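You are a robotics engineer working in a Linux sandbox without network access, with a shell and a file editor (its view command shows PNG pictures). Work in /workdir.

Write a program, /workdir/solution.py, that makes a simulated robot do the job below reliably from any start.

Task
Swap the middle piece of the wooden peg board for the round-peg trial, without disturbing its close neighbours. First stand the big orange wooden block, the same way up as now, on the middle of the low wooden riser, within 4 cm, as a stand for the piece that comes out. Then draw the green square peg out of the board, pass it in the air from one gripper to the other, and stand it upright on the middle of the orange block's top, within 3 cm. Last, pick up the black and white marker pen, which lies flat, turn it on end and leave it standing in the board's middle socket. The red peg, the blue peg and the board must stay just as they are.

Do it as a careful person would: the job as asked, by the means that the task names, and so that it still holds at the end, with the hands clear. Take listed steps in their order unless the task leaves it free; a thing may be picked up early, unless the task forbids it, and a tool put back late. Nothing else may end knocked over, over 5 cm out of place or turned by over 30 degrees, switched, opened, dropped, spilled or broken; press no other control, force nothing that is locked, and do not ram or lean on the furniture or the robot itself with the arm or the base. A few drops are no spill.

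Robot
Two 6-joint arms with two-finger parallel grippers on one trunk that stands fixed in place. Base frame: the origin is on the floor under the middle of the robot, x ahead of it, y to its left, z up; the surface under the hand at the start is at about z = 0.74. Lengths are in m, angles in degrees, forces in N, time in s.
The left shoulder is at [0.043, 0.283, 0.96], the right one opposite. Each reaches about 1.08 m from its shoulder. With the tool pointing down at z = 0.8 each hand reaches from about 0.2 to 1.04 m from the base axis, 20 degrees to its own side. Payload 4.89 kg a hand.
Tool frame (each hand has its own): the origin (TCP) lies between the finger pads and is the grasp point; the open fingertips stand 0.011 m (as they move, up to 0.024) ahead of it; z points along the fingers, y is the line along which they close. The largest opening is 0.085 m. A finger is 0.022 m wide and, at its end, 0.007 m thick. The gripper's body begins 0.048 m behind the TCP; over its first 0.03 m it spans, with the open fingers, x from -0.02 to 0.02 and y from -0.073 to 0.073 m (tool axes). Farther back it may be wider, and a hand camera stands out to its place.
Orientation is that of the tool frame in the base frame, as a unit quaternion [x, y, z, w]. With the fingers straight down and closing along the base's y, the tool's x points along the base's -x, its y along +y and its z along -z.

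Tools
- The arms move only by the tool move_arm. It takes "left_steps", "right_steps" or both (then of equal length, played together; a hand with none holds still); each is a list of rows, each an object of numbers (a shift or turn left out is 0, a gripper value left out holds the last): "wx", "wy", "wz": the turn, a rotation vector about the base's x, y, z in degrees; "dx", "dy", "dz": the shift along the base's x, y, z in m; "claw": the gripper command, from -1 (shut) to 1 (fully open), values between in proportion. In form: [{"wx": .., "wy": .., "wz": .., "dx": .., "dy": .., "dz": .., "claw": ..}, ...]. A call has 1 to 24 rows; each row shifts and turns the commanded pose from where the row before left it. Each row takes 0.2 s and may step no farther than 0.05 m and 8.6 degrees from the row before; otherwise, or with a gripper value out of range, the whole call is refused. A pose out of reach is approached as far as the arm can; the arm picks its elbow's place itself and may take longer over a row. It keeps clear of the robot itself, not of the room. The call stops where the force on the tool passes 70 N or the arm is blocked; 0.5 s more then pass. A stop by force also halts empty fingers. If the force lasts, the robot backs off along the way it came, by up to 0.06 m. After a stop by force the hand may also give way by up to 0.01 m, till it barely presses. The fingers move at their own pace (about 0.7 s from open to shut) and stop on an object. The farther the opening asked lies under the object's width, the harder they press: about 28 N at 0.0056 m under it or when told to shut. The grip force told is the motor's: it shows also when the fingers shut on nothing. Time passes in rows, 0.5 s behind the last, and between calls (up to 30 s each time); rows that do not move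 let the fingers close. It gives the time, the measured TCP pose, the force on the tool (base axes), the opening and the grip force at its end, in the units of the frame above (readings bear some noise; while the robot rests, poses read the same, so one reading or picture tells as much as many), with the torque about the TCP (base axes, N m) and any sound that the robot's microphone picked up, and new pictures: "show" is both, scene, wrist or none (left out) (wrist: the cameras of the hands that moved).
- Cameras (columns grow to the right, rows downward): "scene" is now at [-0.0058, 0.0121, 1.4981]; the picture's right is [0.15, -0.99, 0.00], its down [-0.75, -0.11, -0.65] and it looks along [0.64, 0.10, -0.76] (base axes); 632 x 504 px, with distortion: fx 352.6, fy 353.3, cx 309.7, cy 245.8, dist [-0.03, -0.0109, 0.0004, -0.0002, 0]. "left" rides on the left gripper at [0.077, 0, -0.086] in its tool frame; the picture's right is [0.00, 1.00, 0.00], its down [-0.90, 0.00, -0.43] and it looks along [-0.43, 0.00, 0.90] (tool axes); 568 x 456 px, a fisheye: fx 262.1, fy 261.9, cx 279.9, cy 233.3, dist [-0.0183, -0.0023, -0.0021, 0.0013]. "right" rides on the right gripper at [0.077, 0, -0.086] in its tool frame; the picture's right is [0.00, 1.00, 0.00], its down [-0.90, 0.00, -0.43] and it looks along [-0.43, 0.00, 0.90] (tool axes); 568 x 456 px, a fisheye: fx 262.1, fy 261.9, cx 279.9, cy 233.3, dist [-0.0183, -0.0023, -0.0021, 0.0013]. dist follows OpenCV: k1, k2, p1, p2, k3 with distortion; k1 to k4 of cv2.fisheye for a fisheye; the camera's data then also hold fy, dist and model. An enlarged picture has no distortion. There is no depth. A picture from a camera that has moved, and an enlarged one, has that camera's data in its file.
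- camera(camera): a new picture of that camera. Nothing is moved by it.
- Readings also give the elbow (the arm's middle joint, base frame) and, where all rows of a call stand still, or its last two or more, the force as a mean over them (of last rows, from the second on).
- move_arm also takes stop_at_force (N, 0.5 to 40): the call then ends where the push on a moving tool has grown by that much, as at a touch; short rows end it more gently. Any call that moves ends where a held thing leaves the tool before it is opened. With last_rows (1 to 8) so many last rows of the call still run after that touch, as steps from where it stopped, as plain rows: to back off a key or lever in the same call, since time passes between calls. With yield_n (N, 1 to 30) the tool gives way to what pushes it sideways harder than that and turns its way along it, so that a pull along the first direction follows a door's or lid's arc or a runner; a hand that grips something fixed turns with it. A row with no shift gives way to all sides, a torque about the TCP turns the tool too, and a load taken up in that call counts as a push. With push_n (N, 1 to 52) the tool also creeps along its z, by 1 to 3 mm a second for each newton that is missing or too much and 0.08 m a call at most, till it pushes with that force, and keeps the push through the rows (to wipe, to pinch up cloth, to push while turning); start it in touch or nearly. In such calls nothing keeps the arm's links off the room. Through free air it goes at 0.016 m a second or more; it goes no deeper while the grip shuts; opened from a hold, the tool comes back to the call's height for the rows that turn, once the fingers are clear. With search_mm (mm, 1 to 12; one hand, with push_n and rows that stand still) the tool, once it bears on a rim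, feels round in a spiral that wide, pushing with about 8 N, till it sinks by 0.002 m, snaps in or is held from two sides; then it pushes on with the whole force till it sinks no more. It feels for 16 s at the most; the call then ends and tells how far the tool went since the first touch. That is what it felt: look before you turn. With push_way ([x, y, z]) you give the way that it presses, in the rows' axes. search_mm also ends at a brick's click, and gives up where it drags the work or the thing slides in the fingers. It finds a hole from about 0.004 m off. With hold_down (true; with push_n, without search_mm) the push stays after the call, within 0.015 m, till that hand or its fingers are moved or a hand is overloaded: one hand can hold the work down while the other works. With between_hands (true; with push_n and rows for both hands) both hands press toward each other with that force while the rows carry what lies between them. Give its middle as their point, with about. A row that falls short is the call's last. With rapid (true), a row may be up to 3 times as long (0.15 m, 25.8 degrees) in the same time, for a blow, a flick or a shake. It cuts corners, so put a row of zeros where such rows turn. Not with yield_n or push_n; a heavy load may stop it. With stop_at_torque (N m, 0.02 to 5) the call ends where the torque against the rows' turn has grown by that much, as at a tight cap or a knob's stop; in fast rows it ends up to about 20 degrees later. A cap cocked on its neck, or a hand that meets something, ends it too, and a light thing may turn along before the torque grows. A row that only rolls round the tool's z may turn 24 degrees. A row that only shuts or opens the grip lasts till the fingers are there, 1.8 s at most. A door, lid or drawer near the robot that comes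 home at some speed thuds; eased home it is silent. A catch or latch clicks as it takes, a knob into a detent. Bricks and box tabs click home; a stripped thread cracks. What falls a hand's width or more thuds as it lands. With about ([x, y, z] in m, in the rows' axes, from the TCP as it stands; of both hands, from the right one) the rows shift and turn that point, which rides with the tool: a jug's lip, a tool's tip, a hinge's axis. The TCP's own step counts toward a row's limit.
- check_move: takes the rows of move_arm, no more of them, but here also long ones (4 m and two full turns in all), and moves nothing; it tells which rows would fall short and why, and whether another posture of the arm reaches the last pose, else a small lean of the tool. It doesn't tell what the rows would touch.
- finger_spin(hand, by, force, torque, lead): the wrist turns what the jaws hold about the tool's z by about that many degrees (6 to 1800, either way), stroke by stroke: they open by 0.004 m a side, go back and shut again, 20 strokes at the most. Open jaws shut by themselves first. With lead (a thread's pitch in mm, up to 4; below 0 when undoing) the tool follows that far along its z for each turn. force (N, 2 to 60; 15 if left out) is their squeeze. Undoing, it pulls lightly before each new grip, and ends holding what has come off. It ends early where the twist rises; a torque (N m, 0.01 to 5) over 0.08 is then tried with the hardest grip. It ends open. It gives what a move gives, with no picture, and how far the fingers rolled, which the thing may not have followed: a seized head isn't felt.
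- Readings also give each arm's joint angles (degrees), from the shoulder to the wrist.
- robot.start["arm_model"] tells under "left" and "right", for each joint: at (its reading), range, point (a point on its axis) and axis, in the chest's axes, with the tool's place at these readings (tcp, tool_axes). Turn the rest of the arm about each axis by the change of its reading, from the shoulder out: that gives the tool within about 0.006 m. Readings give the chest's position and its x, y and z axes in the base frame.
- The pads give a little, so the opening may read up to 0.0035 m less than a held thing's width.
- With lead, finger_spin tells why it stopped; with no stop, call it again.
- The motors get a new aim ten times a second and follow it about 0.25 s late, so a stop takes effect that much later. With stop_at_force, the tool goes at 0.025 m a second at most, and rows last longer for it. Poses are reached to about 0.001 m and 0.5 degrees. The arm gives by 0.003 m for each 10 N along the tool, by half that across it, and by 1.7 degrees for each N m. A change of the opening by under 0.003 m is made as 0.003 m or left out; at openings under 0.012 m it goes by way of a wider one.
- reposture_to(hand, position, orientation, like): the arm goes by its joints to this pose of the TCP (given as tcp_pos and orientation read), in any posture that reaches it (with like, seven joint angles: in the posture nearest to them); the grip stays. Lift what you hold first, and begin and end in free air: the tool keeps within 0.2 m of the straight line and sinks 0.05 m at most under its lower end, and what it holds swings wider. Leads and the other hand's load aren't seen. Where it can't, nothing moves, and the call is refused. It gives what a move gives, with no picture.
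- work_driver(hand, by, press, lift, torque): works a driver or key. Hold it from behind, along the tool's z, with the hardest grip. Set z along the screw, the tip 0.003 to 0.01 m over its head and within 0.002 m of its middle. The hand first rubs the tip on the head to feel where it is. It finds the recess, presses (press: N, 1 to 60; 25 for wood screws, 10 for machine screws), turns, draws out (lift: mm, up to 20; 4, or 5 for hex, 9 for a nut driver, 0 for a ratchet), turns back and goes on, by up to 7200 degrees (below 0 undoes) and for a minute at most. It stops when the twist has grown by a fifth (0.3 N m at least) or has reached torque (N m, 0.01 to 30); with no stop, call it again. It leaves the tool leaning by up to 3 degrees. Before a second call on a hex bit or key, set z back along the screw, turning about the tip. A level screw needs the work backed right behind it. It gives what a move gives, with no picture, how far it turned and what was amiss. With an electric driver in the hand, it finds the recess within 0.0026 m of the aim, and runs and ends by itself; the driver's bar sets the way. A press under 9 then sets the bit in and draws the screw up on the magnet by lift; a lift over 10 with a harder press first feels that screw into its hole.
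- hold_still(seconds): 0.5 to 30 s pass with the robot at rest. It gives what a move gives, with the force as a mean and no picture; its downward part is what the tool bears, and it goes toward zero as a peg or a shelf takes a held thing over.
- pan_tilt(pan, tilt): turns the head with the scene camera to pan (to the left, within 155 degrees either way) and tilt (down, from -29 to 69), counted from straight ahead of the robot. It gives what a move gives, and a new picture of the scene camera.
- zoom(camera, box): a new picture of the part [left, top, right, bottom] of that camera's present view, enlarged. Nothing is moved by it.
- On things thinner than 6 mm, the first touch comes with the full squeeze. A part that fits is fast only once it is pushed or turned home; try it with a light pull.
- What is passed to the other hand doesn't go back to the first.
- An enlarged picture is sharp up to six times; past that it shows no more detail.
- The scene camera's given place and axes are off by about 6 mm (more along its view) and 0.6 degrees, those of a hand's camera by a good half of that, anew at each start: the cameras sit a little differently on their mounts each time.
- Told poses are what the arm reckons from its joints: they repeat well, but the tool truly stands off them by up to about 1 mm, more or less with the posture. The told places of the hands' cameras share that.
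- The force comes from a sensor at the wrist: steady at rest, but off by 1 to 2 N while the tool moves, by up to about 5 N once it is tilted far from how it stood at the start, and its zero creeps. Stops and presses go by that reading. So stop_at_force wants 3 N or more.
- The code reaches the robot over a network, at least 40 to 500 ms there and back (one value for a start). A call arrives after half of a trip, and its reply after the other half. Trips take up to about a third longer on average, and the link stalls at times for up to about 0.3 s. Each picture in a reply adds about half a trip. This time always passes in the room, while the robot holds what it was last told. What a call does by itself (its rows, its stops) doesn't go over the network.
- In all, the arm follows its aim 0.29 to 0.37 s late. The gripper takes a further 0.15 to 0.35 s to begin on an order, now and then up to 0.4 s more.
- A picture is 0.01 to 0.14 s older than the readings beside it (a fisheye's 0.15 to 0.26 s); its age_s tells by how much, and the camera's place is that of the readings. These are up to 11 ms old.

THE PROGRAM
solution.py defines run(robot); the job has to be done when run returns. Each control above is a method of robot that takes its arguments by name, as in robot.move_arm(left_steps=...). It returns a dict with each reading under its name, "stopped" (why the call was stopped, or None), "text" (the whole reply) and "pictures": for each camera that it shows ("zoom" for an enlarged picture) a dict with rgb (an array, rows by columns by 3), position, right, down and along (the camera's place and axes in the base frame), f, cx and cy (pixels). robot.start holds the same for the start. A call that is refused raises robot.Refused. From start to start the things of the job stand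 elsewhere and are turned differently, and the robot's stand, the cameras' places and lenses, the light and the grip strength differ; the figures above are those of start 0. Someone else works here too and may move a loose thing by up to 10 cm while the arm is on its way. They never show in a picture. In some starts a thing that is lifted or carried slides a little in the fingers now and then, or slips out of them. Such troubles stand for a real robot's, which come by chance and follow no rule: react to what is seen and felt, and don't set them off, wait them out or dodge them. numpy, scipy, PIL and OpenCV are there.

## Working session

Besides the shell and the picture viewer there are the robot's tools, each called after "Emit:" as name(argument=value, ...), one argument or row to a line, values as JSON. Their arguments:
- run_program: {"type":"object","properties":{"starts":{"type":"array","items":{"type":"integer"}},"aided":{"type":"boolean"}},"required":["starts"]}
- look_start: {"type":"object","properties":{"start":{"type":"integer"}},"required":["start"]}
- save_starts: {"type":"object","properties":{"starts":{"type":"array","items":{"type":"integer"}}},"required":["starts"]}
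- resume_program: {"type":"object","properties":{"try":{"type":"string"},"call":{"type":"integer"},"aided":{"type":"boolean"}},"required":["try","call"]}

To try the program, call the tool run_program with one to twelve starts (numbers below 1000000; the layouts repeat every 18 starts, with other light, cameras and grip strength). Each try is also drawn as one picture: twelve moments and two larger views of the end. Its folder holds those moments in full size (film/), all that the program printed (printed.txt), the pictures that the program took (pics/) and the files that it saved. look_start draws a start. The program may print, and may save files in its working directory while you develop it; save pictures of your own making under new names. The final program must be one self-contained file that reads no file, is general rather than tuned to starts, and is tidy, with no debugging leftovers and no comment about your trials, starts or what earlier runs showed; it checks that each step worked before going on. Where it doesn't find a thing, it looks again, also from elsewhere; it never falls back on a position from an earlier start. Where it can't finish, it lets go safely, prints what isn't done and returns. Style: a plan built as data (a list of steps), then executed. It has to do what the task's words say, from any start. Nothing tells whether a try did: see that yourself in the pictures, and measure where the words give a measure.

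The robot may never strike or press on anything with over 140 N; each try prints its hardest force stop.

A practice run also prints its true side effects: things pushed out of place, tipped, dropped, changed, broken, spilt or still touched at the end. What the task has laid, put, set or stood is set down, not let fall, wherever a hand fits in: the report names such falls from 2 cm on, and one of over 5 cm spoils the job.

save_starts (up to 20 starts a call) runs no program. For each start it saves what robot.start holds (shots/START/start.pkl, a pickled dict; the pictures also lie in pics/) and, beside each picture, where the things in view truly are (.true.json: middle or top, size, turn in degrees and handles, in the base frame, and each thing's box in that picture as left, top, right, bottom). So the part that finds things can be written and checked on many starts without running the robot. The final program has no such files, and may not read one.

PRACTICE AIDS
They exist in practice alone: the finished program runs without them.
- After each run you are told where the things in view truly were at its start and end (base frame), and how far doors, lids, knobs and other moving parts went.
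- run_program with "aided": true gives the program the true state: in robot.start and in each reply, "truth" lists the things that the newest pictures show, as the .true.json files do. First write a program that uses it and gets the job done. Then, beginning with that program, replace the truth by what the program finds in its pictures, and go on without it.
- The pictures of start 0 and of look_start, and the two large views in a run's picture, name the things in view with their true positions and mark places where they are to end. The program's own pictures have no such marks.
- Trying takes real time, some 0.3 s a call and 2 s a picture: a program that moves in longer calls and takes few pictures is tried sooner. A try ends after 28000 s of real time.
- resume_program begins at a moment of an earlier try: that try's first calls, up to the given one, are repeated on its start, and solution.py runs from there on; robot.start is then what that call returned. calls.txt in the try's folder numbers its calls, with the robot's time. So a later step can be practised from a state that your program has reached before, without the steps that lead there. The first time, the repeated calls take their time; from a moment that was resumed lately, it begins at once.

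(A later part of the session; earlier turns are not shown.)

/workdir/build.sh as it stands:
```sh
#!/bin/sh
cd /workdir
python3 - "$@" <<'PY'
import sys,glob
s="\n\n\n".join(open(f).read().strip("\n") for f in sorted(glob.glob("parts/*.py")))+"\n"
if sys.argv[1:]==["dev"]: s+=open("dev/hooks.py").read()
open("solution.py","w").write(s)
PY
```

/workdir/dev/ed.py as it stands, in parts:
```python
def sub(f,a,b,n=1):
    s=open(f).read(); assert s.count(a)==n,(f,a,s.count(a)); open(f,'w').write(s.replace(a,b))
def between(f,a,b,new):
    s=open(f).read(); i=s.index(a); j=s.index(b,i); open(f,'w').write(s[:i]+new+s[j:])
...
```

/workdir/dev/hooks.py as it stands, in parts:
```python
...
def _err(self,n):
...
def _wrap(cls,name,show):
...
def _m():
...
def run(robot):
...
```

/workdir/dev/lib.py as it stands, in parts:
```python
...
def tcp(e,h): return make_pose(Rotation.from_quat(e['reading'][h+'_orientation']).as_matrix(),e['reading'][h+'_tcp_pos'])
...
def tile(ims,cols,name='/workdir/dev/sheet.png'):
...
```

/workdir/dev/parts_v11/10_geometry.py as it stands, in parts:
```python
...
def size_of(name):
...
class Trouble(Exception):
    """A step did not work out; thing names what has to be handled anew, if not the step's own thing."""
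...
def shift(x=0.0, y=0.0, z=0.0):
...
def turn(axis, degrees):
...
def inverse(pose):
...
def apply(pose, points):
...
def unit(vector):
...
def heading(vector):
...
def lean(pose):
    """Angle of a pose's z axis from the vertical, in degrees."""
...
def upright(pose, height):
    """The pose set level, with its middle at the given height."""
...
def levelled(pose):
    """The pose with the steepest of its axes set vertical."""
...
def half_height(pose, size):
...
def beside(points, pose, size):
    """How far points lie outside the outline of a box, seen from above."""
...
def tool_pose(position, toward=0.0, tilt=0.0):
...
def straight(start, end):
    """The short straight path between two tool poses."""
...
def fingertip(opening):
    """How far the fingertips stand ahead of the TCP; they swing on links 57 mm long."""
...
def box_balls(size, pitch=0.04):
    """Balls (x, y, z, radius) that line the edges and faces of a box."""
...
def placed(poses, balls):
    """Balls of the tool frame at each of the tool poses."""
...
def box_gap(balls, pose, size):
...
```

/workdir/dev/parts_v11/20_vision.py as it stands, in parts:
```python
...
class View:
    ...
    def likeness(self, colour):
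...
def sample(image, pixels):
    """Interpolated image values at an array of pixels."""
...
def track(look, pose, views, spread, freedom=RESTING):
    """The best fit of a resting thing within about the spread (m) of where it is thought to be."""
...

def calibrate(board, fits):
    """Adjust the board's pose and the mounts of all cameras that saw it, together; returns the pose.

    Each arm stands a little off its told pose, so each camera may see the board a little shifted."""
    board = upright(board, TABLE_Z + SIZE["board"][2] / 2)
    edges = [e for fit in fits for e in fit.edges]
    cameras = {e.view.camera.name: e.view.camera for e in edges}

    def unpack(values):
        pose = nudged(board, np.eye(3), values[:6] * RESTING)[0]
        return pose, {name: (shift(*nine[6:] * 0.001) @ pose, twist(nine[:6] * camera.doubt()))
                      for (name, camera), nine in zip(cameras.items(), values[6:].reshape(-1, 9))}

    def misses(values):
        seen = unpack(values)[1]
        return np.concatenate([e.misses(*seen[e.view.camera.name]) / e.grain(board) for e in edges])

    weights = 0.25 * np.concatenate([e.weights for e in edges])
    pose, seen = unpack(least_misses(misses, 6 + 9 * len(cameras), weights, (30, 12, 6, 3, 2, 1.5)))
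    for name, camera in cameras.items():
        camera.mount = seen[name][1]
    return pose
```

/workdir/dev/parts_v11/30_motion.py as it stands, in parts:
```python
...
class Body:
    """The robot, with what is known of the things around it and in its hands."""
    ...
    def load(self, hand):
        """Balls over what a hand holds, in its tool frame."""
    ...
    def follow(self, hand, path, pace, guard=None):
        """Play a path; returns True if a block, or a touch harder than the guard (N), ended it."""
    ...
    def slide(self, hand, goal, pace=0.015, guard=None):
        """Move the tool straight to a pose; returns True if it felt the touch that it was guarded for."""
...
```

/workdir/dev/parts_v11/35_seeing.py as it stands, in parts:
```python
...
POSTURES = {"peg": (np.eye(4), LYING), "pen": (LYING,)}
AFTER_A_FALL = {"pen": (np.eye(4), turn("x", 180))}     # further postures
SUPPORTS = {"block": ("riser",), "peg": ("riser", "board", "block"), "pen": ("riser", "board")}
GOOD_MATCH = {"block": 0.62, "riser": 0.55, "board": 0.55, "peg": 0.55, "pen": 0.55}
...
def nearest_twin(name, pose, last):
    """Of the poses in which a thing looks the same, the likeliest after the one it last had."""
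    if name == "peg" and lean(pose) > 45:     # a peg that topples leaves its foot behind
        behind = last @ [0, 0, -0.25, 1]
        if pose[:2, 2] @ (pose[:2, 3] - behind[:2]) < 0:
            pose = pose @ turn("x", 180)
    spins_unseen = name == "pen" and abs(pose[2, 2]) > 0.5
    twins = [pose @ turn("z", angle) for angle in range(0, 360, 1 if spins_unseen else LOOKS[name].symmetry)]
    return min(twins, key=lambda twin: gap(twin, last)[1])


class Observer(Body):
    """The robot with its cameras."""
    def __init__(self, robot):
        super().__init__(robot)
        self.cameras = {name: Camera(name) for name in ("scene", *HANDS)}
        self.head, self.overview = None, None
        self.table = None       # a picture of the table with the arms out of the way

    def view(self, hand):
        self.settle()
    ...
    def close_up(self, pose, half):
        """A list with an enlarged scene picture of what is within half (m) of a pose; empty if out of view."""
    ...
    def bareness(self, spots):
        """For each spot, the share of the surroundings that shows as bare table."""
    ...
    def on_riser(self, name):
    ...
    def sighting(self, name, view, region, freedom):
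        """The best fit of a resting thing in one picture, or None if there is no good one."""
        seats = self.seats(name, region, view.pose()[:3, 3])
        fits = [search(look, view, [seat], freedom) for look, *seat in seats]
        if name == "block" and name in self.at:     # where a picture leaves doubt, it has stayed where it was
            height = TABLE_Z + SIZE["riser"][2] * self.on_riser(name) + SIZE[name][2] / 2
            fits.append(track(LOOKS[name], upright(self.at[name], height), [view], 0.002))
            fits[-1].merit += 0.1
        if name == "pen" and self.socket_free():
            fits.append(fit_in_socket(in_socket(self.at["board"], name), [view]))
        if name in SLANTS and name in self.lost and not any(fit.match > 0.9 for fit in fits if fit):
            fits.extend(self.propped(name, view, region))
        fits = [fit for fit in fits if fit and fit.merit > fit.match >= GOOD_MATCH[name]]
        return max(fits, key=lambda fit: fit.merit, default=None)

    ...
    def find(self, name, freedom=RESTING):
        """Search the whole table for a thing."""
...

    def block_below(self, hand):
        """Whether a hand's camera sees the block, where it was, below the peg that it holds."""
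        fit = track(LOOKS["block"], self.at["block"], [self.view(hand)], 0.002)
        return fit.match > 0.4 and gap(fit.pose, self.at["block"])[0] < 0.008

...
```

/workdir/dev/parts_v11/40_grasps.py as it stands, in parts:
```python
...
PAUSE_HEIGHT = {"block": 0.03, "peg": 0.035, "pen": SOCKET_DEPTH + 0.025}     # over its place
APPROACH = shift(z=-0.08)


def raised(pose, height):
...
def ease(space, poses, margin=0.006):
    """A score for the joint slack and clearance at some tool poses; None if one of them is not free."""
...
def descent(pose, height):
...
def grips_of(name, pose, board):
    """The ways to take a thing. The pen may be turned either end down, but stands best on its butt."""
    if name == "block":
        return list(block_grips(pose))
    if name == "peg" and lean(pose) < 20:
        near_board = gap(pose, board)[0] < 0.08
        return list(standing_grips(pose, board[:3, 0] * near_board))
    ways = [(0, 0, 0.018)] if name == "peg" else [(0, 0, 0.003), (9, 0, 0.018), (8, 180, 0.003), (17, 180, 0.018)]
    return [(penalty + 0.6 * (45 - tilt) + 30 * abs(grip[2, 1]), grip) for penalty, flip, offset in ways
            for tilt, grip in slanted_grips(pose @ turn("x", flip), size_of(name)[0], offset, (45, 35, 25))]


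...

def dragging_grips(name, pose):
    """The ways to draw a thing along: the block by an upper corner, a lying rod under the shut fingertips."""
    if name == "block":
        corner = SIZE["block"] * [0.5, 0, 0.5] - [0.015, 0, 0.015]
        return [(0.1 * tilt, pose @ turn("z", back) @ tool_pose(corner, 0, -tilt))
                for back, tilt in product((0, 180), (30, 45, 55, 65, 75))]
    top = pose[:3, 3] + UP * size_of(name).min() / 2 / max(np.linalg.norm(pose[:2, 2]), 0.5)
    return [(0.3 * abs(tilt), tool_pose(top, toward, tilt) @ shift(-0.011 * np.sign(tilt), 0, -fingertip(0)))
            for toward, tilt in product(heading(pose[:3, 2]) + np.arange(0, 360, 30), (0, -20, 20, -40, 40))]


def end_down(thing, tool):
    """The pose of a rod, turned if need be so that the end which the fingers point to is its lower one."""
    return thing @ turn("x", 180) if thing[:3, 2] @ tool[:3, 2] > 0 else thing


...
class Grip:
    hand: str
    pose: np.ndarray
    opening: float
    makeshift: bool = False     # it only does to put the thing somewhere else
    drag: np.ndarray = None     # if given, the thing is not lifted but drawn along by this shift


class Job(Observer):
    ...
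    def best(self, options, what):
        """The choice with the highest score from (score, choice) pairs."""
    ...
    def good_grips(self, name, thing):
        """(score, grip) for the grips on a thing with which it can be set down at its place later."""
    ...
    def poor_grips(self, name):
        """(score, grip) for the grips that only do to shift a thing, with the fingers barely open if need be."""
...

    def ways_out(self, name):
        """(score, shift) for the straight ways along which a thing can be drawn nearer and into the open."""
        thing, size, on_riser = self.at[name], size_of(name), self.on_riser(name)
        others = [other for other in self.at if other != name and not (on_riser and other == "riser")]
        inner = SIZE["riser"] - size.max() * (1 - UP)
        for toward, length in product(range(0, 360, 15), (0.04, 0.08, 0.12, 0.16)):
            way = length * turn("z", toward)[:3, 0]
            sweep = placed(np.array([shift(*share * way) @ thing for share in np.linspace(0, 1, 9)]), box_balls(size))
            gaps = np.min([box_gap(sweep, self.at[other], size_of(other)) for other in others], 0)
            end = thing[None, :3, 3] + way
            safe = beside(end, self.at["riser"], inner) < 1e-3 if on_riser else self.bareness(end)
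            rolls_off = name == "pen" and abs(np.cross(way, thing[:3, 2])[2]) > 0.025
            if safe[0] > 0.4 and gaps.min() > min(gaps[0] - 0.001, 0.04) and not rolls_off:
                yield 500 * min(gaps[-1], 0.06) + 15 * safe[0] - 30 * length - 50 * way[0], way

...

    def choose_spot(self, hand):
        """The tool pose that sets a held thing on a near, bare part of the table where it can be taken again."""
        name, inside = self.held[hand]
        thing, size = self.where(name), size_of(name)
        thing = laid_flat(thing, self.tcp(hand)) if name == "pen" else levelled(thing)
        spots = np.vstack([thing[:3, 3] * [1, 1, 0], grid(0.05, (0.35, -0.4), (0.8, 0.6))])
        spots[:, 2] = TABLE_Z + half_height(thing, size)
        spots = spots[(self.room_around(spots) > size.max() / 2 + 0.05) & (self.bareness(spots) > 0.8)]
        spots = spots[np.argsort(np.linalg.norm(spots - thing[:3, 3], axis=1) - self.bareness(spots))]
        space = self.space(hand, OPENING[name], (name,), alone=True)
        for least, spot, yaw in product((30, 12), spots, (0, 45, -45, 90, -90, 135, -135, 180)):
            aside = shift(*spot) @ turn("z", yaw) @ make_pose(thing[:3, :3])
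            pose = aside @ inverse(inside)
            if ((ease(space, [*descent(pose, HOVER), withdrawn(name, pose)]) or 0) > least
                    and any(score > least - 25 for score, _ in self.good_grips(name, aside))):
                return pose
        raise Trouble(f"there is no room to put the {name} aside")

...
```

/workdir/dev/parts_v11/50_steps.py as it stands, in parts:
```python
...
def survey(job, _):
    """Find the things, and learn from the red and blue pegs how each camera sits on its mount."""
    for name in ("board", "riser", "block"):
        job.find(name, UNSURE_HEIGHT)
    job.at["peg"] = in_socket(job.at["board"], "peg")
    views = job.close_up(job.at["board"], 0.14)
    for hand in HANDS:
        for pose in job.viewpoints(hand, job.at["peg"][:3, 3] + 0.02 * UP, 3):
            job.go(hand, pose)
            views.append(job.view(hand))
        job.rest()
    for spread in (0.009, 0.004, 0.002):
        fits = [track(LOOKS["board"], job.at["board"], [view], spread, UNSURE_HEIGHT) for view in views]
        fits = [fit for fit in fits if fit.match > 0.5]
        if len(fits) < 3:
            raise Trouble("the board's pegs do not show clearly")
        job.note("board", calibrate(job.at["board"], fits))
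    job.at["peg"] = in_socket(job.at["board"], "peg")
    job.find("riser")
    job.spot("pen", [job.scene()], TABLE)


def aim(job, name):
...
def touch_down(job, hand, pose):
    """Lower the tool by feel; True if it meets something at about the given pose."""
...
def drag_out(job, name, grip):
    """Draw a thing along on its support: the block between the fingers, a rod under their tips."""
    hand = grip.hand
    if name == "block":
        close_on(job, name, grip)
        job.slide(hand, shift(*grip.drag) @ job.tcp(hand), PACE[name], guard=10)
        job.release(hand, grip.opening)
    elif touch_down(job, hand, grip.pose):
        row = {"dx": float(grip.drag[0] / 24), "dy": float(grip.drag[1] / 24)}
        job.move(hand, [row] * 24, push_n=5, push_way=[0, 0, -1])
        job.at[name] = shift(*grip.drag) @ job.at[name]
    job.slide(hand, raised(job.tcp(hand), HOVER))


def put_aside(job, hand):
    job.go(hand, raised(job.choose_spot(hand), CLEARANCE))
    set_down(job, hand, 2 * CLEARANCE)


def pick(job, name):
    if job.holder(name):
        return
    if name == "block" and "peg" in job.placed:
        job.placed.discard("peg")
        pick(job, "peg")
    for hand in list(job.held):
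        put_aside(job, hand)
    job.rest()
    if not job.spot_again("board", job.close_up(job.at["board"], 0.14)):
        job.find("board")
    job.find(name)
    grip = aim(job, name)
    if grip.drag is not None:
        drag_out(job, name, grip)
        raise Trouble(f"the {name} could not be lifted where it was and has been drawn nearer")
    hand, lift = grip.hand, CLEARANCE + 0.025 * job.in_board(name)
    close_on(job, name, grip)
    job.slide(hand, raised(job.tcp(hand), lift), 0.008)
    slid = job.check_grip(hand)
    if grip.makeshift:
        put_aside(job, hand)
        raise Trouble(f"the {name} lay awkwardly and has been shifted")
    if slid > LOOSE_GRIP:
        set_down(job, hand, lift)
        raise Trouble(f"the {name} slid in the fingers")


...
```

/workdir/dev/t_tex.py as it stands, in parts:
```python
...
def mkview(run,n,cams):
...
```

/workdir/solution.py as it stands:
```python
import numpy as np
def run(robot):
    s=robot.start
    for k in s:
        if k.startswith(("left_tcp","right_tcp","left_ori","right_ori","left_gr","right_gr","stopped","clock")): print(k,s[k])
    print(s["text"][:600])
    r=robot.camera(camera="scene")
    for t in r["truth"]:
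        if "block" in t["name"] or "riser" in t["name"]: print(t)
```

View /workdir/dev/sheet.png

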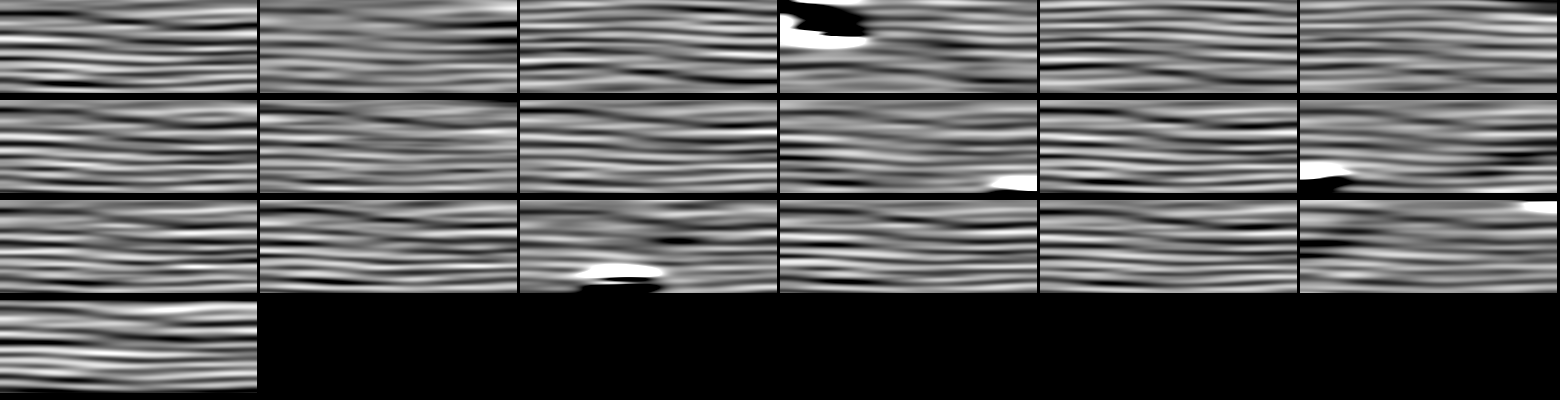

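```bash
cd /workdir && python3 - <<'E'
exec(open('dev/ed.py').read())
# ---- vision
sub(V,'''def calibrate(board, fits):''','''def streaks(view, block):
    """The wood's grain on the block's z face, and whether that face is in plain sight."""
    along, across = np.meshgrid(np.arange(-128, 129), np.arange(-50, 51))
    points = np.dstack([0.0005 * along, 0.0005 * across, np.full(along.shape, SIZE["block"][2] / 2)])
    to_camera = inverse(view.pose()) @ block
    pixels, seen = view.pixels(apply(to_camera, points))
    light = sample(view.tones[..., 2], pixels)
    fine, coarse = (cv2.GaussianBlur(light, (0, 0), 16, sigmaY=width) for width in (1, 4))
    facing = unit(inverse(to_camera)[:3, 3] - points[0, 0])[2]
    plain = facing > 0.3 and np.mean(seen & (sample(view.likeness("orange"), pixels) > 0.3)) > 0.85
    return np.clip(fine - coarse, -0.012, 0.012)[4:-4], plain


def same_streaks(one, other):
    """How alike two grains are, from 0 to 1, with either end to the left."""
    return max(cv2.matchTemplate(one, other[4:-4][::way, ::way].copy(), cv2.TM_CCOEFF_NORMED).max() for way in (1, -1))


def calibrate(board, fits):''')
# ---- seeing
sub(S,'''AFTER_A_FALL = {"pen": (np.eye(4), turn("x", 180))}     # further postures
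''','''AFTER_A_FALL = {"block": (turn("x", 90), LYING), "pen": (np.eye(4), turn("x", 180))}      # further postures
''')
sub(S,'''    return min(twins, key=lambda twin: gap(twin, last)[1])
''','''    if name == "block":
        twins += [twin @ turn("x", 180) for twin in twins]
    return min(twins, key=lambda twin: gap(twin, last)[1])
''')
sub(S,'''        self.table = None       # a picture of the table with the arms out of the way
''','''        self.table = None       # a picture of the table with the arms out of the way
        self.top_grain = None   # of the block, as it stood at first
''')
sub(S,'''            height = TABLE_Z + SIZE["riser"][2] * self.on_riser(name) + SIZE[name][2] / 2
            fits.append(track(LOOKS[name], upright(self.at[name], height), [view], 0.002))
''','''            last = levelled(self.at[name])
            last[2, 3] = TABLE_Z + SIZE["riser"][2] * self.on_riser(name) + half_height(last, SIZE[name])
            fits.append(track(LOOKS[name], last, [view], 0.002))
''')
sub(S,'''    def block_below(self, hand):''','''    def tell_top(self):
        """Learn the grain of the block's top or, once it is known, tell the top from the base by it."""
        for view in self.close_up(self.at["block"], 0.1):
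            fit = track(LOOKS["block"], self.at["block"], [view], 0.002)
            shown = fit.pose @ turn("x", 180 * ((inverse(fit.pose) @ view.pose())[2, 3] < 0))
            grain, plain = streaks(view, shown)
            if self.top_grain is None:
                self.top_grain = grain
            elif same_streaks(self.top_grain, grain) > 0.45:
                self.at["block"] = shown
            elif plain and fit.match > CLEAR_MATCH:
                self.at["block"] = shown @ turn("x", 180)

    def block_below(self, hand):''')
# ---- grasps
sub(G,'''def dragging_grips(name, pose):
    """The ways to draw a thing along: the block by an upper corner, a lying rod under the shut fingertips."""
    if name == "block":
''','''def toppled(name, pose):
    return name == "block" and lean(pose) > 45


def dragging_grips(name, pose):
    """The ways to draw a thing along: the standing block by an upper corner, anything else under the fingertips."""
    if name == "block" and not toppled(name, pose):
''')
sub(G,'''    top = pose[:3, 3] + UP * size_of(name).min() / 2 / max(np.linalg.norm(pose[:2, 2]), 0.5)
''','''    height = size_of(name).min() / 2 / max(np.linalg.norm(pose[:2, 2]), 0.5)
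    top = pose[:3, 3] + UP * (half_height(pose, SIZE["block"]) if name == "block" else height)
''')
sub(G,'''def end_down(thing, tool):''','''def tipping_edges(block):
    """The lower edges over which a toppled block can be tipped toward its base, as poses with x outward and z up."""
    for way in (block[:3, 1], -block[:3, 1]) if lean(block) > 135 else (-block[:3, 2],):
        middle = shift(*block[:3, 3]) @ turn("z", heading(way))
        reach, _, height = np.abs((inverse(middle) @ block)[:3, :3]) @ SIZE["block"] / 2
        yield middle @ shift(reach, 0, -height)


def tipped(block, edge, degrees):
    return edge @ turn("y", degrees) @ inverse(edge) @ block


def tipping_stroke(block, edge, start):
    """The tool's path from a touch just behind the block's upper edge: round the lower edge till the block is past
    its balance, closing in a little to keep up the pressure, and then out of its way."""
    behind, _, height = np.abs((inverse(edge) @ block)[:3, 3])
    touch = np.array([-FINGERHOLD, 0, 2 * height])
    points = [turn("y", angle)[:3, :3] @ (touch - (0.002 + 0.00008 * angle) * UP)
              for angle in np.linspace(0, np.degrees(np.arctan2(behind, height)) + 9, 12)]
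    points = np.array([touch, *points, (2 * height + 0.012, 0, points[-1][2] + 0.005)])
    return np.array([shift(*edge[:3, :3] @ (point - touch)) @ start for point in points])


def end_down(thing, tool):''')
sub(G,'''APPROACH = shift(z=-0.08)
''','''APPROACH = shift(z=-0.08)
FINGERHOLD = 0.009      # how far the fingertips reach onto the block to tip it
''')
sub(G,'''    drag: np.ndarray = None     # if given, the thing is not lifted but drawn along by this shift
''','''    drag: np.ndarray = None     # if given, the thing is not lifted but drawn along by this shift
    edge: np.ndarray = None     # if given, it is tipped over this edge, a pose in its own frame
''')
between(G,'''    def ways_out(self, name):''','''    def choose_spot(self, hand):''','''    def gaps_around(self, name, poses):
        """How far a thing would be, in each of some poses, from all but what it rests on."""
        balls = placed(np.array(poses), box_balls(size_of(name)))
        others = [other for other in self.at if other != name and not (other == "riser" and self.on_riser(name))]
        return np.min([box_gap(balls, self.at[other], size_of(other)) for other in others], 0)

    def footing(self, name, pose):
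        """How sure it is, from 0 to 1, that the table or riser under a thing goes on, bare, to a pose."""
        middle, inner = pose[None, :3, 3], SIZE["riser"] - size_of(name).max() * (1 - UP)
        return (beside(middle, self.at["riser"], inner) < 1e-3 if self.on_riser(name) else self.bareness(middle))[0]

    def tips(self, block):
        """(score, grip) for tipping the toppled block, where there is room for it."""
        for edge in tipping_edges(block):
            sweep = [tipped(block, edge, angle) for angle in (45, 70, 90)]
            room = self.gaps_around("block", sweep).min()
            if room < 0.012 or self.footing("block", sweep[-1]) < 0.4:
                continue
            touch = (0.011 - FINGERHOLD, 0, 2 * half_height(block, SIZE["block"]) + fingertip(0))
            for hand, toward in product(HANDS, (0, 180)):
                stroke = tipping_stroke(block, edge, edge @ tool_pose(touch, toward))
                poses = [raised(stroke[0], HOVER), *stroke, raised(stroke[-1], HOVER)]
                score = ease(self.space(hand, 0.0, ("block",), alone=True), poses)
                if score is not None:
                    grip = Grip(hand, stroke[0], 0.0, edge=inverse(block) @ edge)
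                    yield score + 300 * min(room, 0.05) - 0.08 * toward, grip

    def ways_out(self, name):
        """(score, shift) for the straight ways along which a thing can be drawn nearer and into the open."""
        thing = self.at[name]
        for toward, length in product(range(0, 360, 15), (0.04, 0.08, 0.12, 0.16)):
            way = length * turn("z", toward)[:3, 0]
            sweep = [shift(*share * way) @ thing for share in np.linspace(0, 1, 9)]
            gaps, safe = self.gaps_around(name, sweep), self.footing(name, sweep[-1])
            rolls_off = name == "pen" and abs(np.cross(way, thing[:3, 2])[2]) > 0.025
            if safe > 0.4 and gaps.min() > min(gaps[0] - 0.001, 0.04) and not rolls_off:
                worth = 40 * any(self.tips(sweep[-1])) if toppled(name, thing) else 0
                yield worth + 500 * min(gaps[-1], 0.06) + 15 * safe - 30 * length - 50 * way[0], way

    def drags(self, name):
        """(score, grip) for drawing a thing that no grip can lift to where one can."""
        ways = sorted(self.ways_out(name), key=lambda way: -way[0])[:8]
        opening = WIDE if name == "block" and not toppled(name, self.at[name]) else 0.0
        for hand, (penalty, pose) in product(HANDS, dragging_grips(name, self.at[name])):
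            space = self.space(hand, opening, (name,), alone=True)
            for worth, way in ways if ease(space, descent(pose, HOVER), 0.002) else ():
                stroke = straight(pose, shift(*way) @ pose)
                score = ease(space, [*stroke, raised(stroke[-1], HOVER)], 0.002)
                if score is not None:
                    yield worth + score - penalty, Grip(hand, pose, opening, drag=way)

    def choose_grip(self, name):
        thing = self.at[name]
        options = list(self.tips(thing) if toppled(name, thing) else self.good_grips(name, thing))
        if not options and name != "block":
            options = list(self.poor_grips(name))
        return self.best(options or list(self.drags(name)), f"take the {name}")

''')
# ---- steps
sub(T,'''    job.find("riser")
''','''    job.find("riser")
    job.find("block")
    job.tell_top()
''')
sub(T,'''    """Draw a thing along on its support: the block between the fingers, a rod under their tips."""
    hand = grip.hand
    if name == "block":
''','''    """Draw a thing along on its support, between the fingers or under their shut tips."""
    hand = grip.hand
    if grip.opening:
''')
sub(T,'''push_n=5, push_way''','''push_n=12 if name == "block" else 5, push_way''')
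sub(T,'''def put_aside(job, hand):''','''def tip_over(job, grip):
    """Tip the toppled block over an edge with the shut fingertips, as one tips a book from a shelf."""
    hand, block = grip.hand, job.at["block"]
    if touch_down(job, hand, grip.pose):
        job.follow(hand, tipping_stroke(block, block @ grip.edge, job.tcp(hand)), 0.007, guard=35)
        job.at["block"] = tipped(block, block @ grip.edge, 60)
    job.slide(hand, raised(job.tcp(hand), HOVER))


def put_aside(job, hand):''')
sub(T,'''    job.find(name)
    grip = aim(job, name)
''','''    job.find(name)
    if name == "block" and name in job.lost:
        job.tell_top()
    grip = aim(job, name)
    if grip.edge is not None:
        tip_over(job, grip)
        raise Trouble("the block had toppled and has been tipped over")
''')
E
cat dev/ed.py; cat dev/mkresume.py; grep -n "upright(" parts/*.py
```

```text
def sub(f,a,b,n=1):
    s=open(f).read(); assert s.count(a)==n,(f,a,s.count(a)); open(f,'w').write(s.replace(a,b))
def between(f,a,b,new):
    s=open(f).read(); i=s.index(a); j=s.index(b,i); open(f,'w').write(s[:i]+new+s[j:])
P,V,M,S,G,T=['/workdir/parts/'+n+'.py' for n in('10_geometry','20_vision','30_motion','35_seeing','40_grasps','50_steps')]
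# usage: mkresume.py run clock start placed taker [extra python]
exec(open('/workdir/dev/lib.py').read())
import base64,zlib,subprocess
run,clock,start=sys.argv[1],float(sys.argv[2]),sys.argv[3]
L=load(run); e=[x for x in L if x['clock']<=clock+0.05][-1]
st=pickle.load(open(f'/workdir/shots/{start}/start.pkl','rb'))
tolist=lambda d:{k:np.asarray(v).tolist() for k,v in d.items()}
state=dict(at=tolist(e['at']),held={h:(n,p.tolist()) for h,(n,p) in e['held'].items()},cams={n:(m.tolist(),None if w is None else w.tolist()) for n,(m,w) in e['cams'].items()},
  arm_model=st['arm_model'],chest=list(st['chest position']),placed=sys.argv[4].split(','),taker=sys.argv[5])
print({k:np.array(v)[:3,3].round(3) for k,v in state['at'].items()},state['held'].keys(),{k:(v['centre'],v['tilt']) for k,v in e['R'].items()})
extra=sys.argv[6] if len(sys.argv)>6 else ''
subprocess.run(['/workdir/build.sh','dev'])
open('/workdir/solution.py','a').write(f'''
STATE={state!r}
_init=Job.__init__
def init(self,robot):
    robot.start.update(arm_model=STATE["arm_model"]); robot.start["chest position"]=STATE["chest"]
    _init(self,robot)
    self.at={{k:np.array(v) for k,v in STATE["at"].items()}}
    self.held={{h:(n,np.array(p)) for h,(n,p) in STATE["held"].items()}}
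    for n,(m,w) in STATE["cams"].items(): self.cameras[n].mount=np.array(m); self.cameras[n].wood=np.array(w)
    self.placed=set(STATE["placed"]); self.taker=STATE["taker"] if STATE["taker"] in HANDS else None
    self.call("hold_still",seconds=0.5)
    self.fence_off(); self.table=self.scene()
    job=self
'''+''.join('    '+l+'\n' for l in extra.split('\\n'))+'''
Job.__init__=init
PLAN=PLAN[2:]
''')
parts/10_geometry.py:93:def upright(pose, height):
parts/20_vision.py:454:    board = upright(board, TABLE_Z + SIZE["board"][2] / 2)
parts/50_steps.py:247:        pose = upright(shift(*place[:3, 3]) @ make_pose(thing[:3, :3]), place[2, 3]) @ inverse(thing) @ job.tcp(hand)
```

```bash
cd /workdir && cat > dev/mkresume3.py <<'E'
# resume after a block slip without a log. usage: start refrun refpic x y yaw [extra]
import sys; A=sys.argv[1:]
exec(open('/workdir/dev/t_tex.py').read().split("if __name__")[0])
import subprocess,base64,zlib,glob
lay=int(A[0])%18
st=pickle.load(open([f for f in glob.glob('/workdir/shots/*/start.pkl') if int(f.split('/')[-2])==int(A[0])][0],'rb'))
cams={}; mkview(A[1],'000_scene',cams); v=mkview(A[1],A[2],cams)
f=track(LOOKS['block'],shift(float(A[3]),float(A[4]),.786)@turn('z',float(A[5])),[v],0.006,UNSURE_HEIGHT); f=track(LOOKS['block'],f.pose,[v],0.002,UNSURE_HEIGHT)
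g,plain=streaks(v,f.pose); print(f.match,plain,g.shape)
blob=base64.b64encode(zlib.compress(np.round(g*5000).astype(np.int8).tobytes())).decode()
subprocess.run(['/workdir/build.sh','dev'])
open('/workdir/solution.py','a').write(f'''
import base64,zlib
_init=Job.__init__
def init(self,robot):
    robot.start.update(arm_model={st["arm_model"]!r}); robot.start["chest position"]={list(st["chest position"])!r}
    _init(self,robot); self.lost["block"]=np.eye(4)
    self.top_grain=np.frombuffer(zlib.decompress(base64.b64decode({blob!r})),np.int8).reshape({g.shape}).astype(np.float32)/5000
    for h in HANDS:
        if self.tcp(h)[2,3]<1: self.slide(h,raised(self.tcp(h),.08))
Job.__init__=init
MOST_SETBACKS=5
'''+(open(A[6]).read() if len(A)>6 else ''))
E
cat >> dev/hooks.py <<'E'
_same=same_streaks
def same_streaks(a,b):
    r=_same(a,b); print(f"       streaks {r:.2f}"); return r
_wrap(Observer,"tell_top",lambda s,r:f"z {s.at['block'][:3,2].round(2)} {_err(s,'block')}"+_m())
_tip=tip_over
def tip_over(job,grip):
    _tip(job,grip); print(f"{job.reading['clock']:6.1f} tipped", grip.hand)
E
ls shots | tr '\n' ' '
```

```text
0 1 10 1007 11 113 12 13 132 14 15 151 16 17 170 18 189 2 208 227 246 265 284 3 303 322 341 37 4 447 5 56 6 7 75 8 9 94 
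```

Emit:
save_starts(
  starts=[1017,1023],
)

```text
shots/1017: start.pkl, pics/000_scene.true.json, pics/000_right.true.json, pics/000_left.true.json
shots/1023: start.pkl, pics/000_scene.true.json, pics/000_right.true.json, pics/000_left.true.json
```

```bash
cd /workdir && cat > dev/x_stop.txt <<'E'
PLAN=PLAN[:4]
_follow=Body.follow
def follow(self,hand,path,pace,guard=None):
    if guard==35:
        print("   touch",self.tcp(hand)[:3,3].round(4),self.reading[hand+"_ft_force"])
        for k in range(0,len(path)-1,3):
            r=_follow(self,hand,np.array([self.tcp(hand),*path[k+1:k+4]]),pace,guard)
            self.close_up(self.at["block"],.14); t=self.true["block"]
            print("   ",k,r,((self.tcp(hand)-path[min(k+3,len(path)-1)])[:3,3]*1000).round(1),self.reading[hand+"_ft_force"],t["centre"],t["tilt"],t["yaw"])
        return r
    return _follow(self,hand,path,pace,guard)
#Body.follow=follow
E
python3 dev/mkresume3.py 1017 032_start1017 071_zoom .465 -.16 -102 dev/x_stop.txt
```

```text
0.9688073185582956 True (93, 257)
```

Emit:
resume_program(
  try="032_start1017",
  call=102,
  aided=true,
)

```text
start 1017: the program ran to its end; ended at 549 s after 187 calls; force stops 0; side effects: none; picture: runs/036_start1017/film.png
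truly, at the start (base frame, m): wooden block middle [0.465, -0.16, 0.786], turned -102.0 degrees; wooden riser top [0.874, -0.288, 0.813], turned -90.0 degrees; green square peg middle [0.558, -0.15, 0.794], turned -90.0 degrees; marker pen middle [0.448, 0.261, 0.749], turned -128.0 degrees; middle peg socket top [0.558, -0.15, 0.752], turned -90.0 degrees; red square peg middle [0.558, -0.08, 0.794], turned -90.0 degrees; blue square peg middle [0.558, -0.22, 0.794], turned -90.0 degrees; peg board middle [0.558, -0.15, 0.761], turned -90.0 degrees; wooden riser middle [0.874, -0.288, 0.776], turned -90.0 degrees
truly, at the end (base frame, m): wooden block middle [0.872, -0.288, 0.859], turned -161.0 degrees; wooden riser top [0.874, -0.288, 0.813], turned -90.0 degrees; green square peg middle [0.558, -0.15, 0.794], turned -90.0 degrees; marker pen middle [0.448, 0.261, 0.749], turned -128.0 degrees; middle peg socket top [0.558, -0.15, 0.752], turned -90.0 degrees; red square peg middle [0.558, -0.08, 0.794], turned -90.0 degrees; blue square peg middle [0.558, -0.22, 0.794], turned -90.0 degrees; wooden riser middle [0.874, -0.288, 0.776], turned -90.0 degrees; thin hex key middle [0.525, 0.49, 0.741], turned 97.0 degrees; peg board middle [0.558, -0.15, 0.761], turned -90.0 degrees; socket screw middle [0.71, 0.67, 0.779], turned to 0.0 degrees (shut 0.0, open 270.0); wooden cube middle [0.61, 0.81, 0.765], turned -78.0 degrees
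truly, parts that move: socket screw turns from 0 (shut) to 270 (open) degrees: 0 at the start, 0 to 0 on the way, 0 at the end
```

```bash
cd /workdir; grep -v '^\s*$' runs/035*/printed.txt | cut -c1-190 | head -70
```

```text
grep: runs/035*/printed.txt: No such file or directory
```

```bash
cd /workdir && grep -v '^\s*$' runs/036*/printed.txt | cut -c1-190 | head -80
```

```text
 207.5 fence_off edge -0.55
 209.2 spot board True err [-0.6 -2.2 11.8] true tilt 0 m 1.00/1.00
 214.4 spot riser True err [ 2.2  1.7 16.7] true tilt 0 m 1.00/1.00
 270.2 spot block True err [-4.5  0.9 -3.3] true tilt 0 m 0.48/0.60/0.18
 343.8 spot riser True err [2.9 1.3 0.8] true tilt 0 m 0.81/1.00/1.00
 409.0 spot block True err [0.8 0.  0.2] true tilt 0 m 0.63/0.12/0.85
       streaks 0.87
 412.8 tell_top z [-0. -0.  1.] err [2.4 0.3 1.2] true tilt 0 m 0.47
 414.6 spot pen True err [-2.  -2.3  0.1] true tilt 0 m 0.40/0.34/0.93
 414.6 spot board True err [-0.  -1.   0.1] true tilt 0 m 1.00
 483.1 spot block True err [0.9 0.6 1.8] true tilt 0 m 0.42/0.60/0.85
       streaks 0.80
 486.3 tell_top z [-0. -0.  1.] err [2.6 0.6 1.4] true tilt 0 m 0.43
 486.3 choose_grip block right [ 0.684 -0.329  0.808 85.301 -0.019  0.092] False None | lean 0 hd -107
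 495.9 spot block True err [0.3 0.3 0.2] true tilt 0 m 0.39/0.58/0.83
 501.4 still_there block True m 0.86
 507.5 grasp right block True 0.0547
 510.9 check_grip right block slid 1.4 lean 1.2 err [1.1 0.5 0.9] true tilt 0 m 0.66
 510.9 choose_place block [ 0.876 -0.286  0.88  19.548  1.06  -0.144]
 526.1 check_grip right block slid 5.7 lean 1.0 err [ 4.7  1.3 -0.6] true tilt 1 m 0.67
 532.1 check_grip right block slid 0.1 lean 0.5 err [ 5.   1.4 -0.3] true tilt 0 m 0.67
 541.1   stopped: put stopped in row 2 (right hand): the force on the tool changed by as much as was asked; the 
The job is done.
..........
```

```bash
cd /workdir && python3 - <<'E'
exec(open('dev/lib.py').read())
L=load('036_start1017')
for e in L[:4]: print(e['clock'],e['tag'],e['cam'],e['R'].get('block'))
es=[e for e in L if e['cam']=='zoom']
print([(round(e['clock']),e['tag']) for e in es])
pick=[L[0]]+[e for e in es if 340<e['clock']<490][:8]+[e for e in L if e['tag']=='pick/aim'][:1]
tile([cv2.resize(cv2.imdecode(e['pic']['rgb'],1),(400,320)) for e in pick],5)
E
sed -n 98,112p runs/036_start1017/calls.txt
```

```text
205.8  scene {'name': 'wooden block', 'centre': [0.681, -0.33, 0.786], 'size': [0.135, 0.055, 0.093], 'yaw': -96.0, 'tilt': 0, 'foot_top_z': [0.74, 0.833]}
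207.5  scene {'name': 'wooden block', 'centre': [0.681, -0.33, 0.786], 'size': [0.135, 0.055, 0.093], 'yaw': -96.0, 'tilt': 0, 'foot_top_z': [0.74, 0.833]}
209.2 survey/find scene {'name': 'wooden block', 'centre': [0.681, -0.33, 0.786], 'size': [0.135, 0.055, 0.093], 'yaw': -96.0, 'tilt': 0, 'foot_top_z': [0.74, 0.833]}
209.2 survey/find zoom {'name': 'wooden block', 'centre': [0.681, -0.33, 0.786], 'size': [0.135, 0.055, 0.093], 'yaw': -96.0, 'tilt': 0, 'foot_top_z': [0.74, 0.833]}
[(209, 'survey/find'), (214, 'survey/find'), (274, 'survey'), (344, 'survey/find'), (346, 'survey/find'), (356, 'survey/find'), (363, 'survey/find'), (413, 'survey'), (415, 'survey'), (415, 'pick'), (422, 'pick/find'), (432, 'pick/find'), (438, 'pick/find'), (486, 'pick'), (511, 'pick/check_grip'), (526, 'put/check_grip'), (532, 'put/check_grip'), (548, 'put/confirm')]
98 177.6 s camera
99 177.9 s zoom
100 180.7 s check_move
101 186.1 s move_arm
102 190.5 s move_arm
103 193.1 s move_arm
104 193.2 s check_move
105 194.2 s move_arm
106 194.4 s check_move
107 197.6 s move_arm
108 197.8 s check_move
109 198.7 s move_arm
110 198.9 s check_move
111 203.5 s move_arm
112 204.7 s hold_still
```

View /workdir/dev/sheet.png

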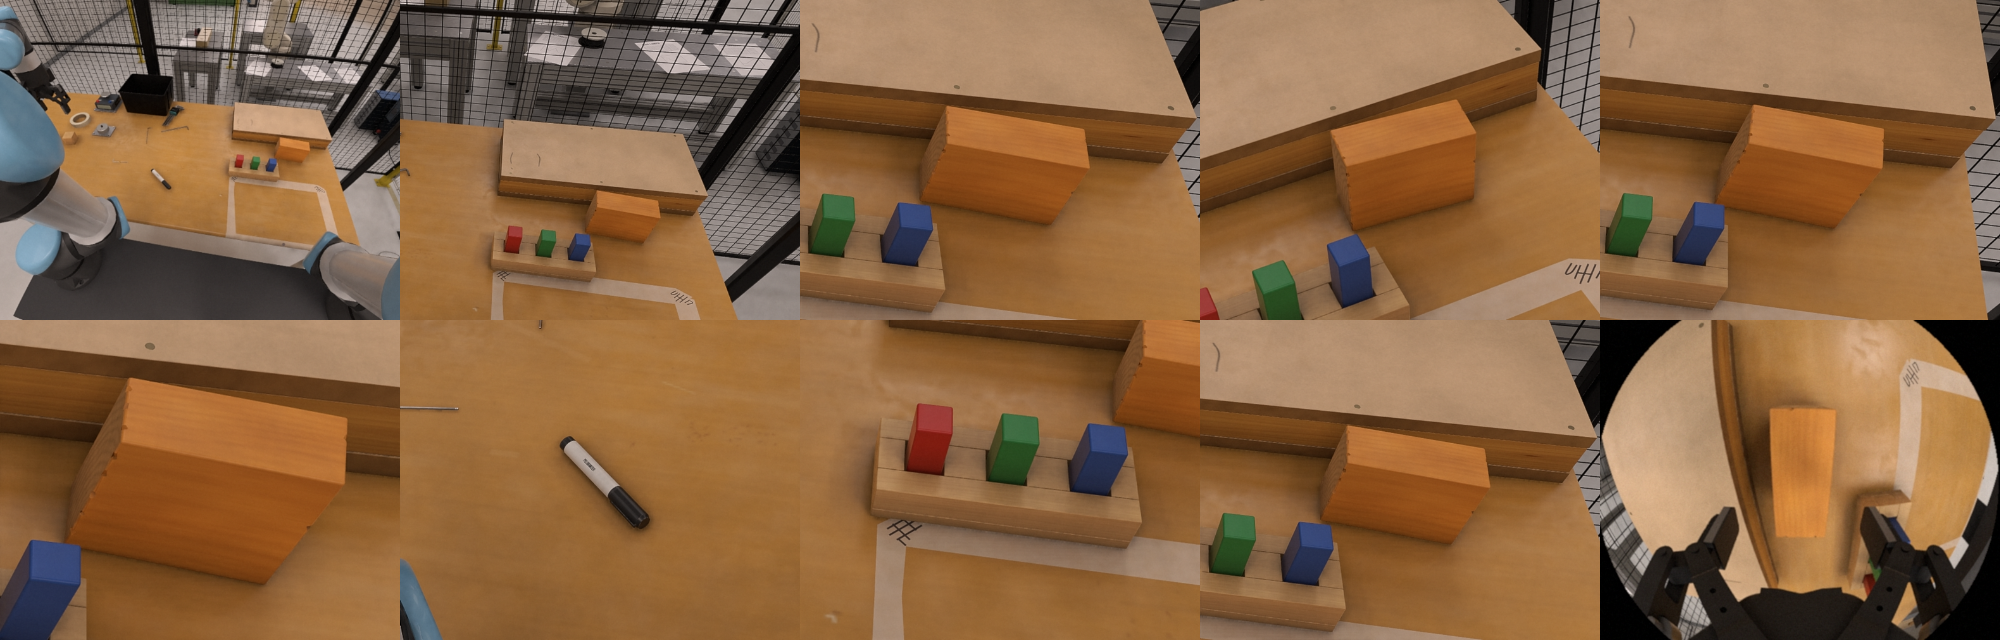

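```bash
cd /workdir && cat > dev/x_topple.txt <<'E'

PLAN=PLAN[:4]
MOST_SETBACKS=9
FAKES=[None]
_tell=Observer.tell_top
def tell_top(self):
    first=self.top_grain is None
    _tell(self)
    if first:
        self.lost["block"]=self.at["block"]; FAKES[0]=1+int(self.at["block"][1,3]<-0.03); print("fakes",FAKES)
    elif FAKES[0]:
        FAKES[0]-=1; self.at["block"]=self.at["block"]@turn("x",180); print("FAKED")
Observer.tell_top=tell_top
_follow=Body.follow
def follow(self,hand,path,pace,guard=None):
    if guard==35: print("   touch",self.tcp(hand)[:3,3].round(4),self.reading[hand+"_ft_force"])
    return _follow(self,hand,path,pace,guard)
Body.follow=follow
E
./build.sh dev; cat dev/x_topple.txt >> solution.py
```

```text
(no output)
```

Emit:
run_program(
  starts=[475,476,477],
  aided=true,
)

```text
start 475: the program ran to its end; ended at 302 s after 169 calls; force stops 0; side effects: block tipped; picture: runs/037_start475/film.png
truly, at the start (base frame, m): wooden block middle [0.439, 0.232, 0.786], turned 13.0 degrees; wooden riser top [0.996, 0.04, 0.813], turned -90.0 degrees; green square peg middle [0.68, 0.179, 0.794], turned -90.0 degrees; marker pen middle [0.409, 0.489, 0.749], turned 159.0 degrees; middle peg socket top [0.68, 0.179, 0.752], turned -90.0 degrees; red square peg middle [0.68, 0.249, 0.794], turned -90.0 degrees; blue square peg middle [0.68, 0.109, 0.794], turned -90.0 degrees; thin hex key middle [0.575, 0.64, 0.741], turned 97.0 degrees; dark hex key middle [0.766, 0.553, 0.741], turned 15.0 degrees; peg board middle [0.68, 0.179, 0.761], turned -90.0 degrees
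truly, at the end (base frame, m): wooden block middle [0.996, 0.039, 0.859], turned -40.0 degrees; wooden riser top [0.996, 0.04, 0.813], turned -90.0 degrees; green square peg middle [0.68, 0.179, 0.794], turned -90.0 degrees; marker pen middle [0.409, 0.489, 0.749], turned 159.0 degrees; middle peg socket top [0.68, 0.179, 0.752], turned -90.0 degrees; red square peg middle [0.68, 0.249, 0.794], turned -90.0 degrees; blue square peg middle [0.68, 0.109, 0.794], turned -90.0 degrees; wooden riser middle [0.996, 0.04, 0.776], turned -90.0 degrees; peg board middle [0.68, 0.179, 0.761], turned -90.0 degrees

start 476: the program ran to its end; ended at 325 s after 169 calls; force stops 0; side effects: block tipped; picture: runs/037_start476/film.png
truly, at the start (base frame, m): wooden block middle [0.439, 0.293, 0.786], turned 13.0 degrees; wooden riser top [0.996, 0.101, 0.813], turned -90.0 degrees; green square peg middle [0.68, 0.24, 0.794], turned -90.0 degrees; marker pen middle [0.441, 0.595, 0.749], turned 90.0 degrees; middle peg socket top [0.68, 0.24, 0.752], turned -90.0 degrees; red square peg middle [0.68, 0.31, 0.794], turned -90.0 degrees; blue square peg middle [0.68, 0.17, 0.794], turned -90.0 degrees; thin hex key middle [0.575, 0.69, 0.741], turned 97.0 degrees; peg board middle [0.68, 0.24, 0.761], turned -90.0 degrees; dark hex key middle [0.766, 0.603, 0.741], turned 15.0 degrees
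truly, at the end (base frame, m): wooden block middle [0.997, 0.101, 0.859], turned -50.0 degrees; wooden riser top [0.996, 0.101, 0.813], turned -90.0 degrees; green square peg middle [0.68, 0.24, 0.794], turned -90.0 degrees; marker pen middle [0.441, 0.595, 0.749], turned 90.0 degrees; middle peg socket top [0.68, 0.24, 0.752], turned -90.0 degrees; red square peg middle [0.68, 0.31, 0.794], turned -90.0 degrees; blue square peg middle [0.68, 0.17, 0.794], turned -90.0 degrees; wooden riser middle [0.996, 0.101, 0.776], turned -90.0 degrees; peg board middle [0.68, 0.24, 0.761], turned -90.0 degrees

start 477: the program ran to its end; ended at 304 s after 165 calls; force stops 0; side effects: block tipped; picture: runs/037_start477/film.png
truly, at the start (base frame, m): wooden block middle [0.465, -0.16, 0.786], turned -102.0 degrees; wooden riser top [0.874, -0.288, 0.813], turned -90.0 degrees; green square peg middle [0.558, -0.15, 0.794], turned -90.0 degrees; marker pen middle [0.448, 0.261, 0.749], turned -128.0 degrees; middle peg socket top [0.558, -0.15, 0.752], turned -90.0 degrees; red square peg middle [0.558, -0.08, 0.794], turned -90.0 degrees; blue square peg middle [0.558, -0.22, 0.794], turned -90.0 degrees; peg board middle [0.558, -0.15, 0.761], turned -90.0 degrees; wooden riser middle [0.874, -0.288, 0.776], turned -90.0 degrees
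truly, at the end (base frame, m): wooden block middle [0.872, -0.287, 0.859], turned 60.0 degrees; wooden riser top [0.874, -0.288, 0.813], turned -90.0 degrees; green square peg middle [0.558, -0.15, 0.794], turned -90.0 degrees; marker pen middle [0.448, 0.261, 0.749], turned -128.0 degrees; middle peg socket top [0.558, -0.15, 0.752], turned -90.0 degrees; red square peg middle [0.558, -0.08, 0.794], turned -90.0 degrees; blue square peg middle [0.558, -0.22, 0.794], turned -90.0 degrees; wooden riser middle [0.874, -0.288, 0.776], turned -90.0 degrees; thin hex key middle [0.525, 0.49, 0.741], turned 97.0 degrees; peg board middle [0.558, -0.15, 0.761], turned -90.0 degrees; wooden cube middle [0.61, 0.81, 0.765], turned -78.0 degrees
truly, parts that move: socket screw turns from 0 (shut) to 270 (open) degrees: 0 at the start, 0 to 0 on the way, 0 at the end
```

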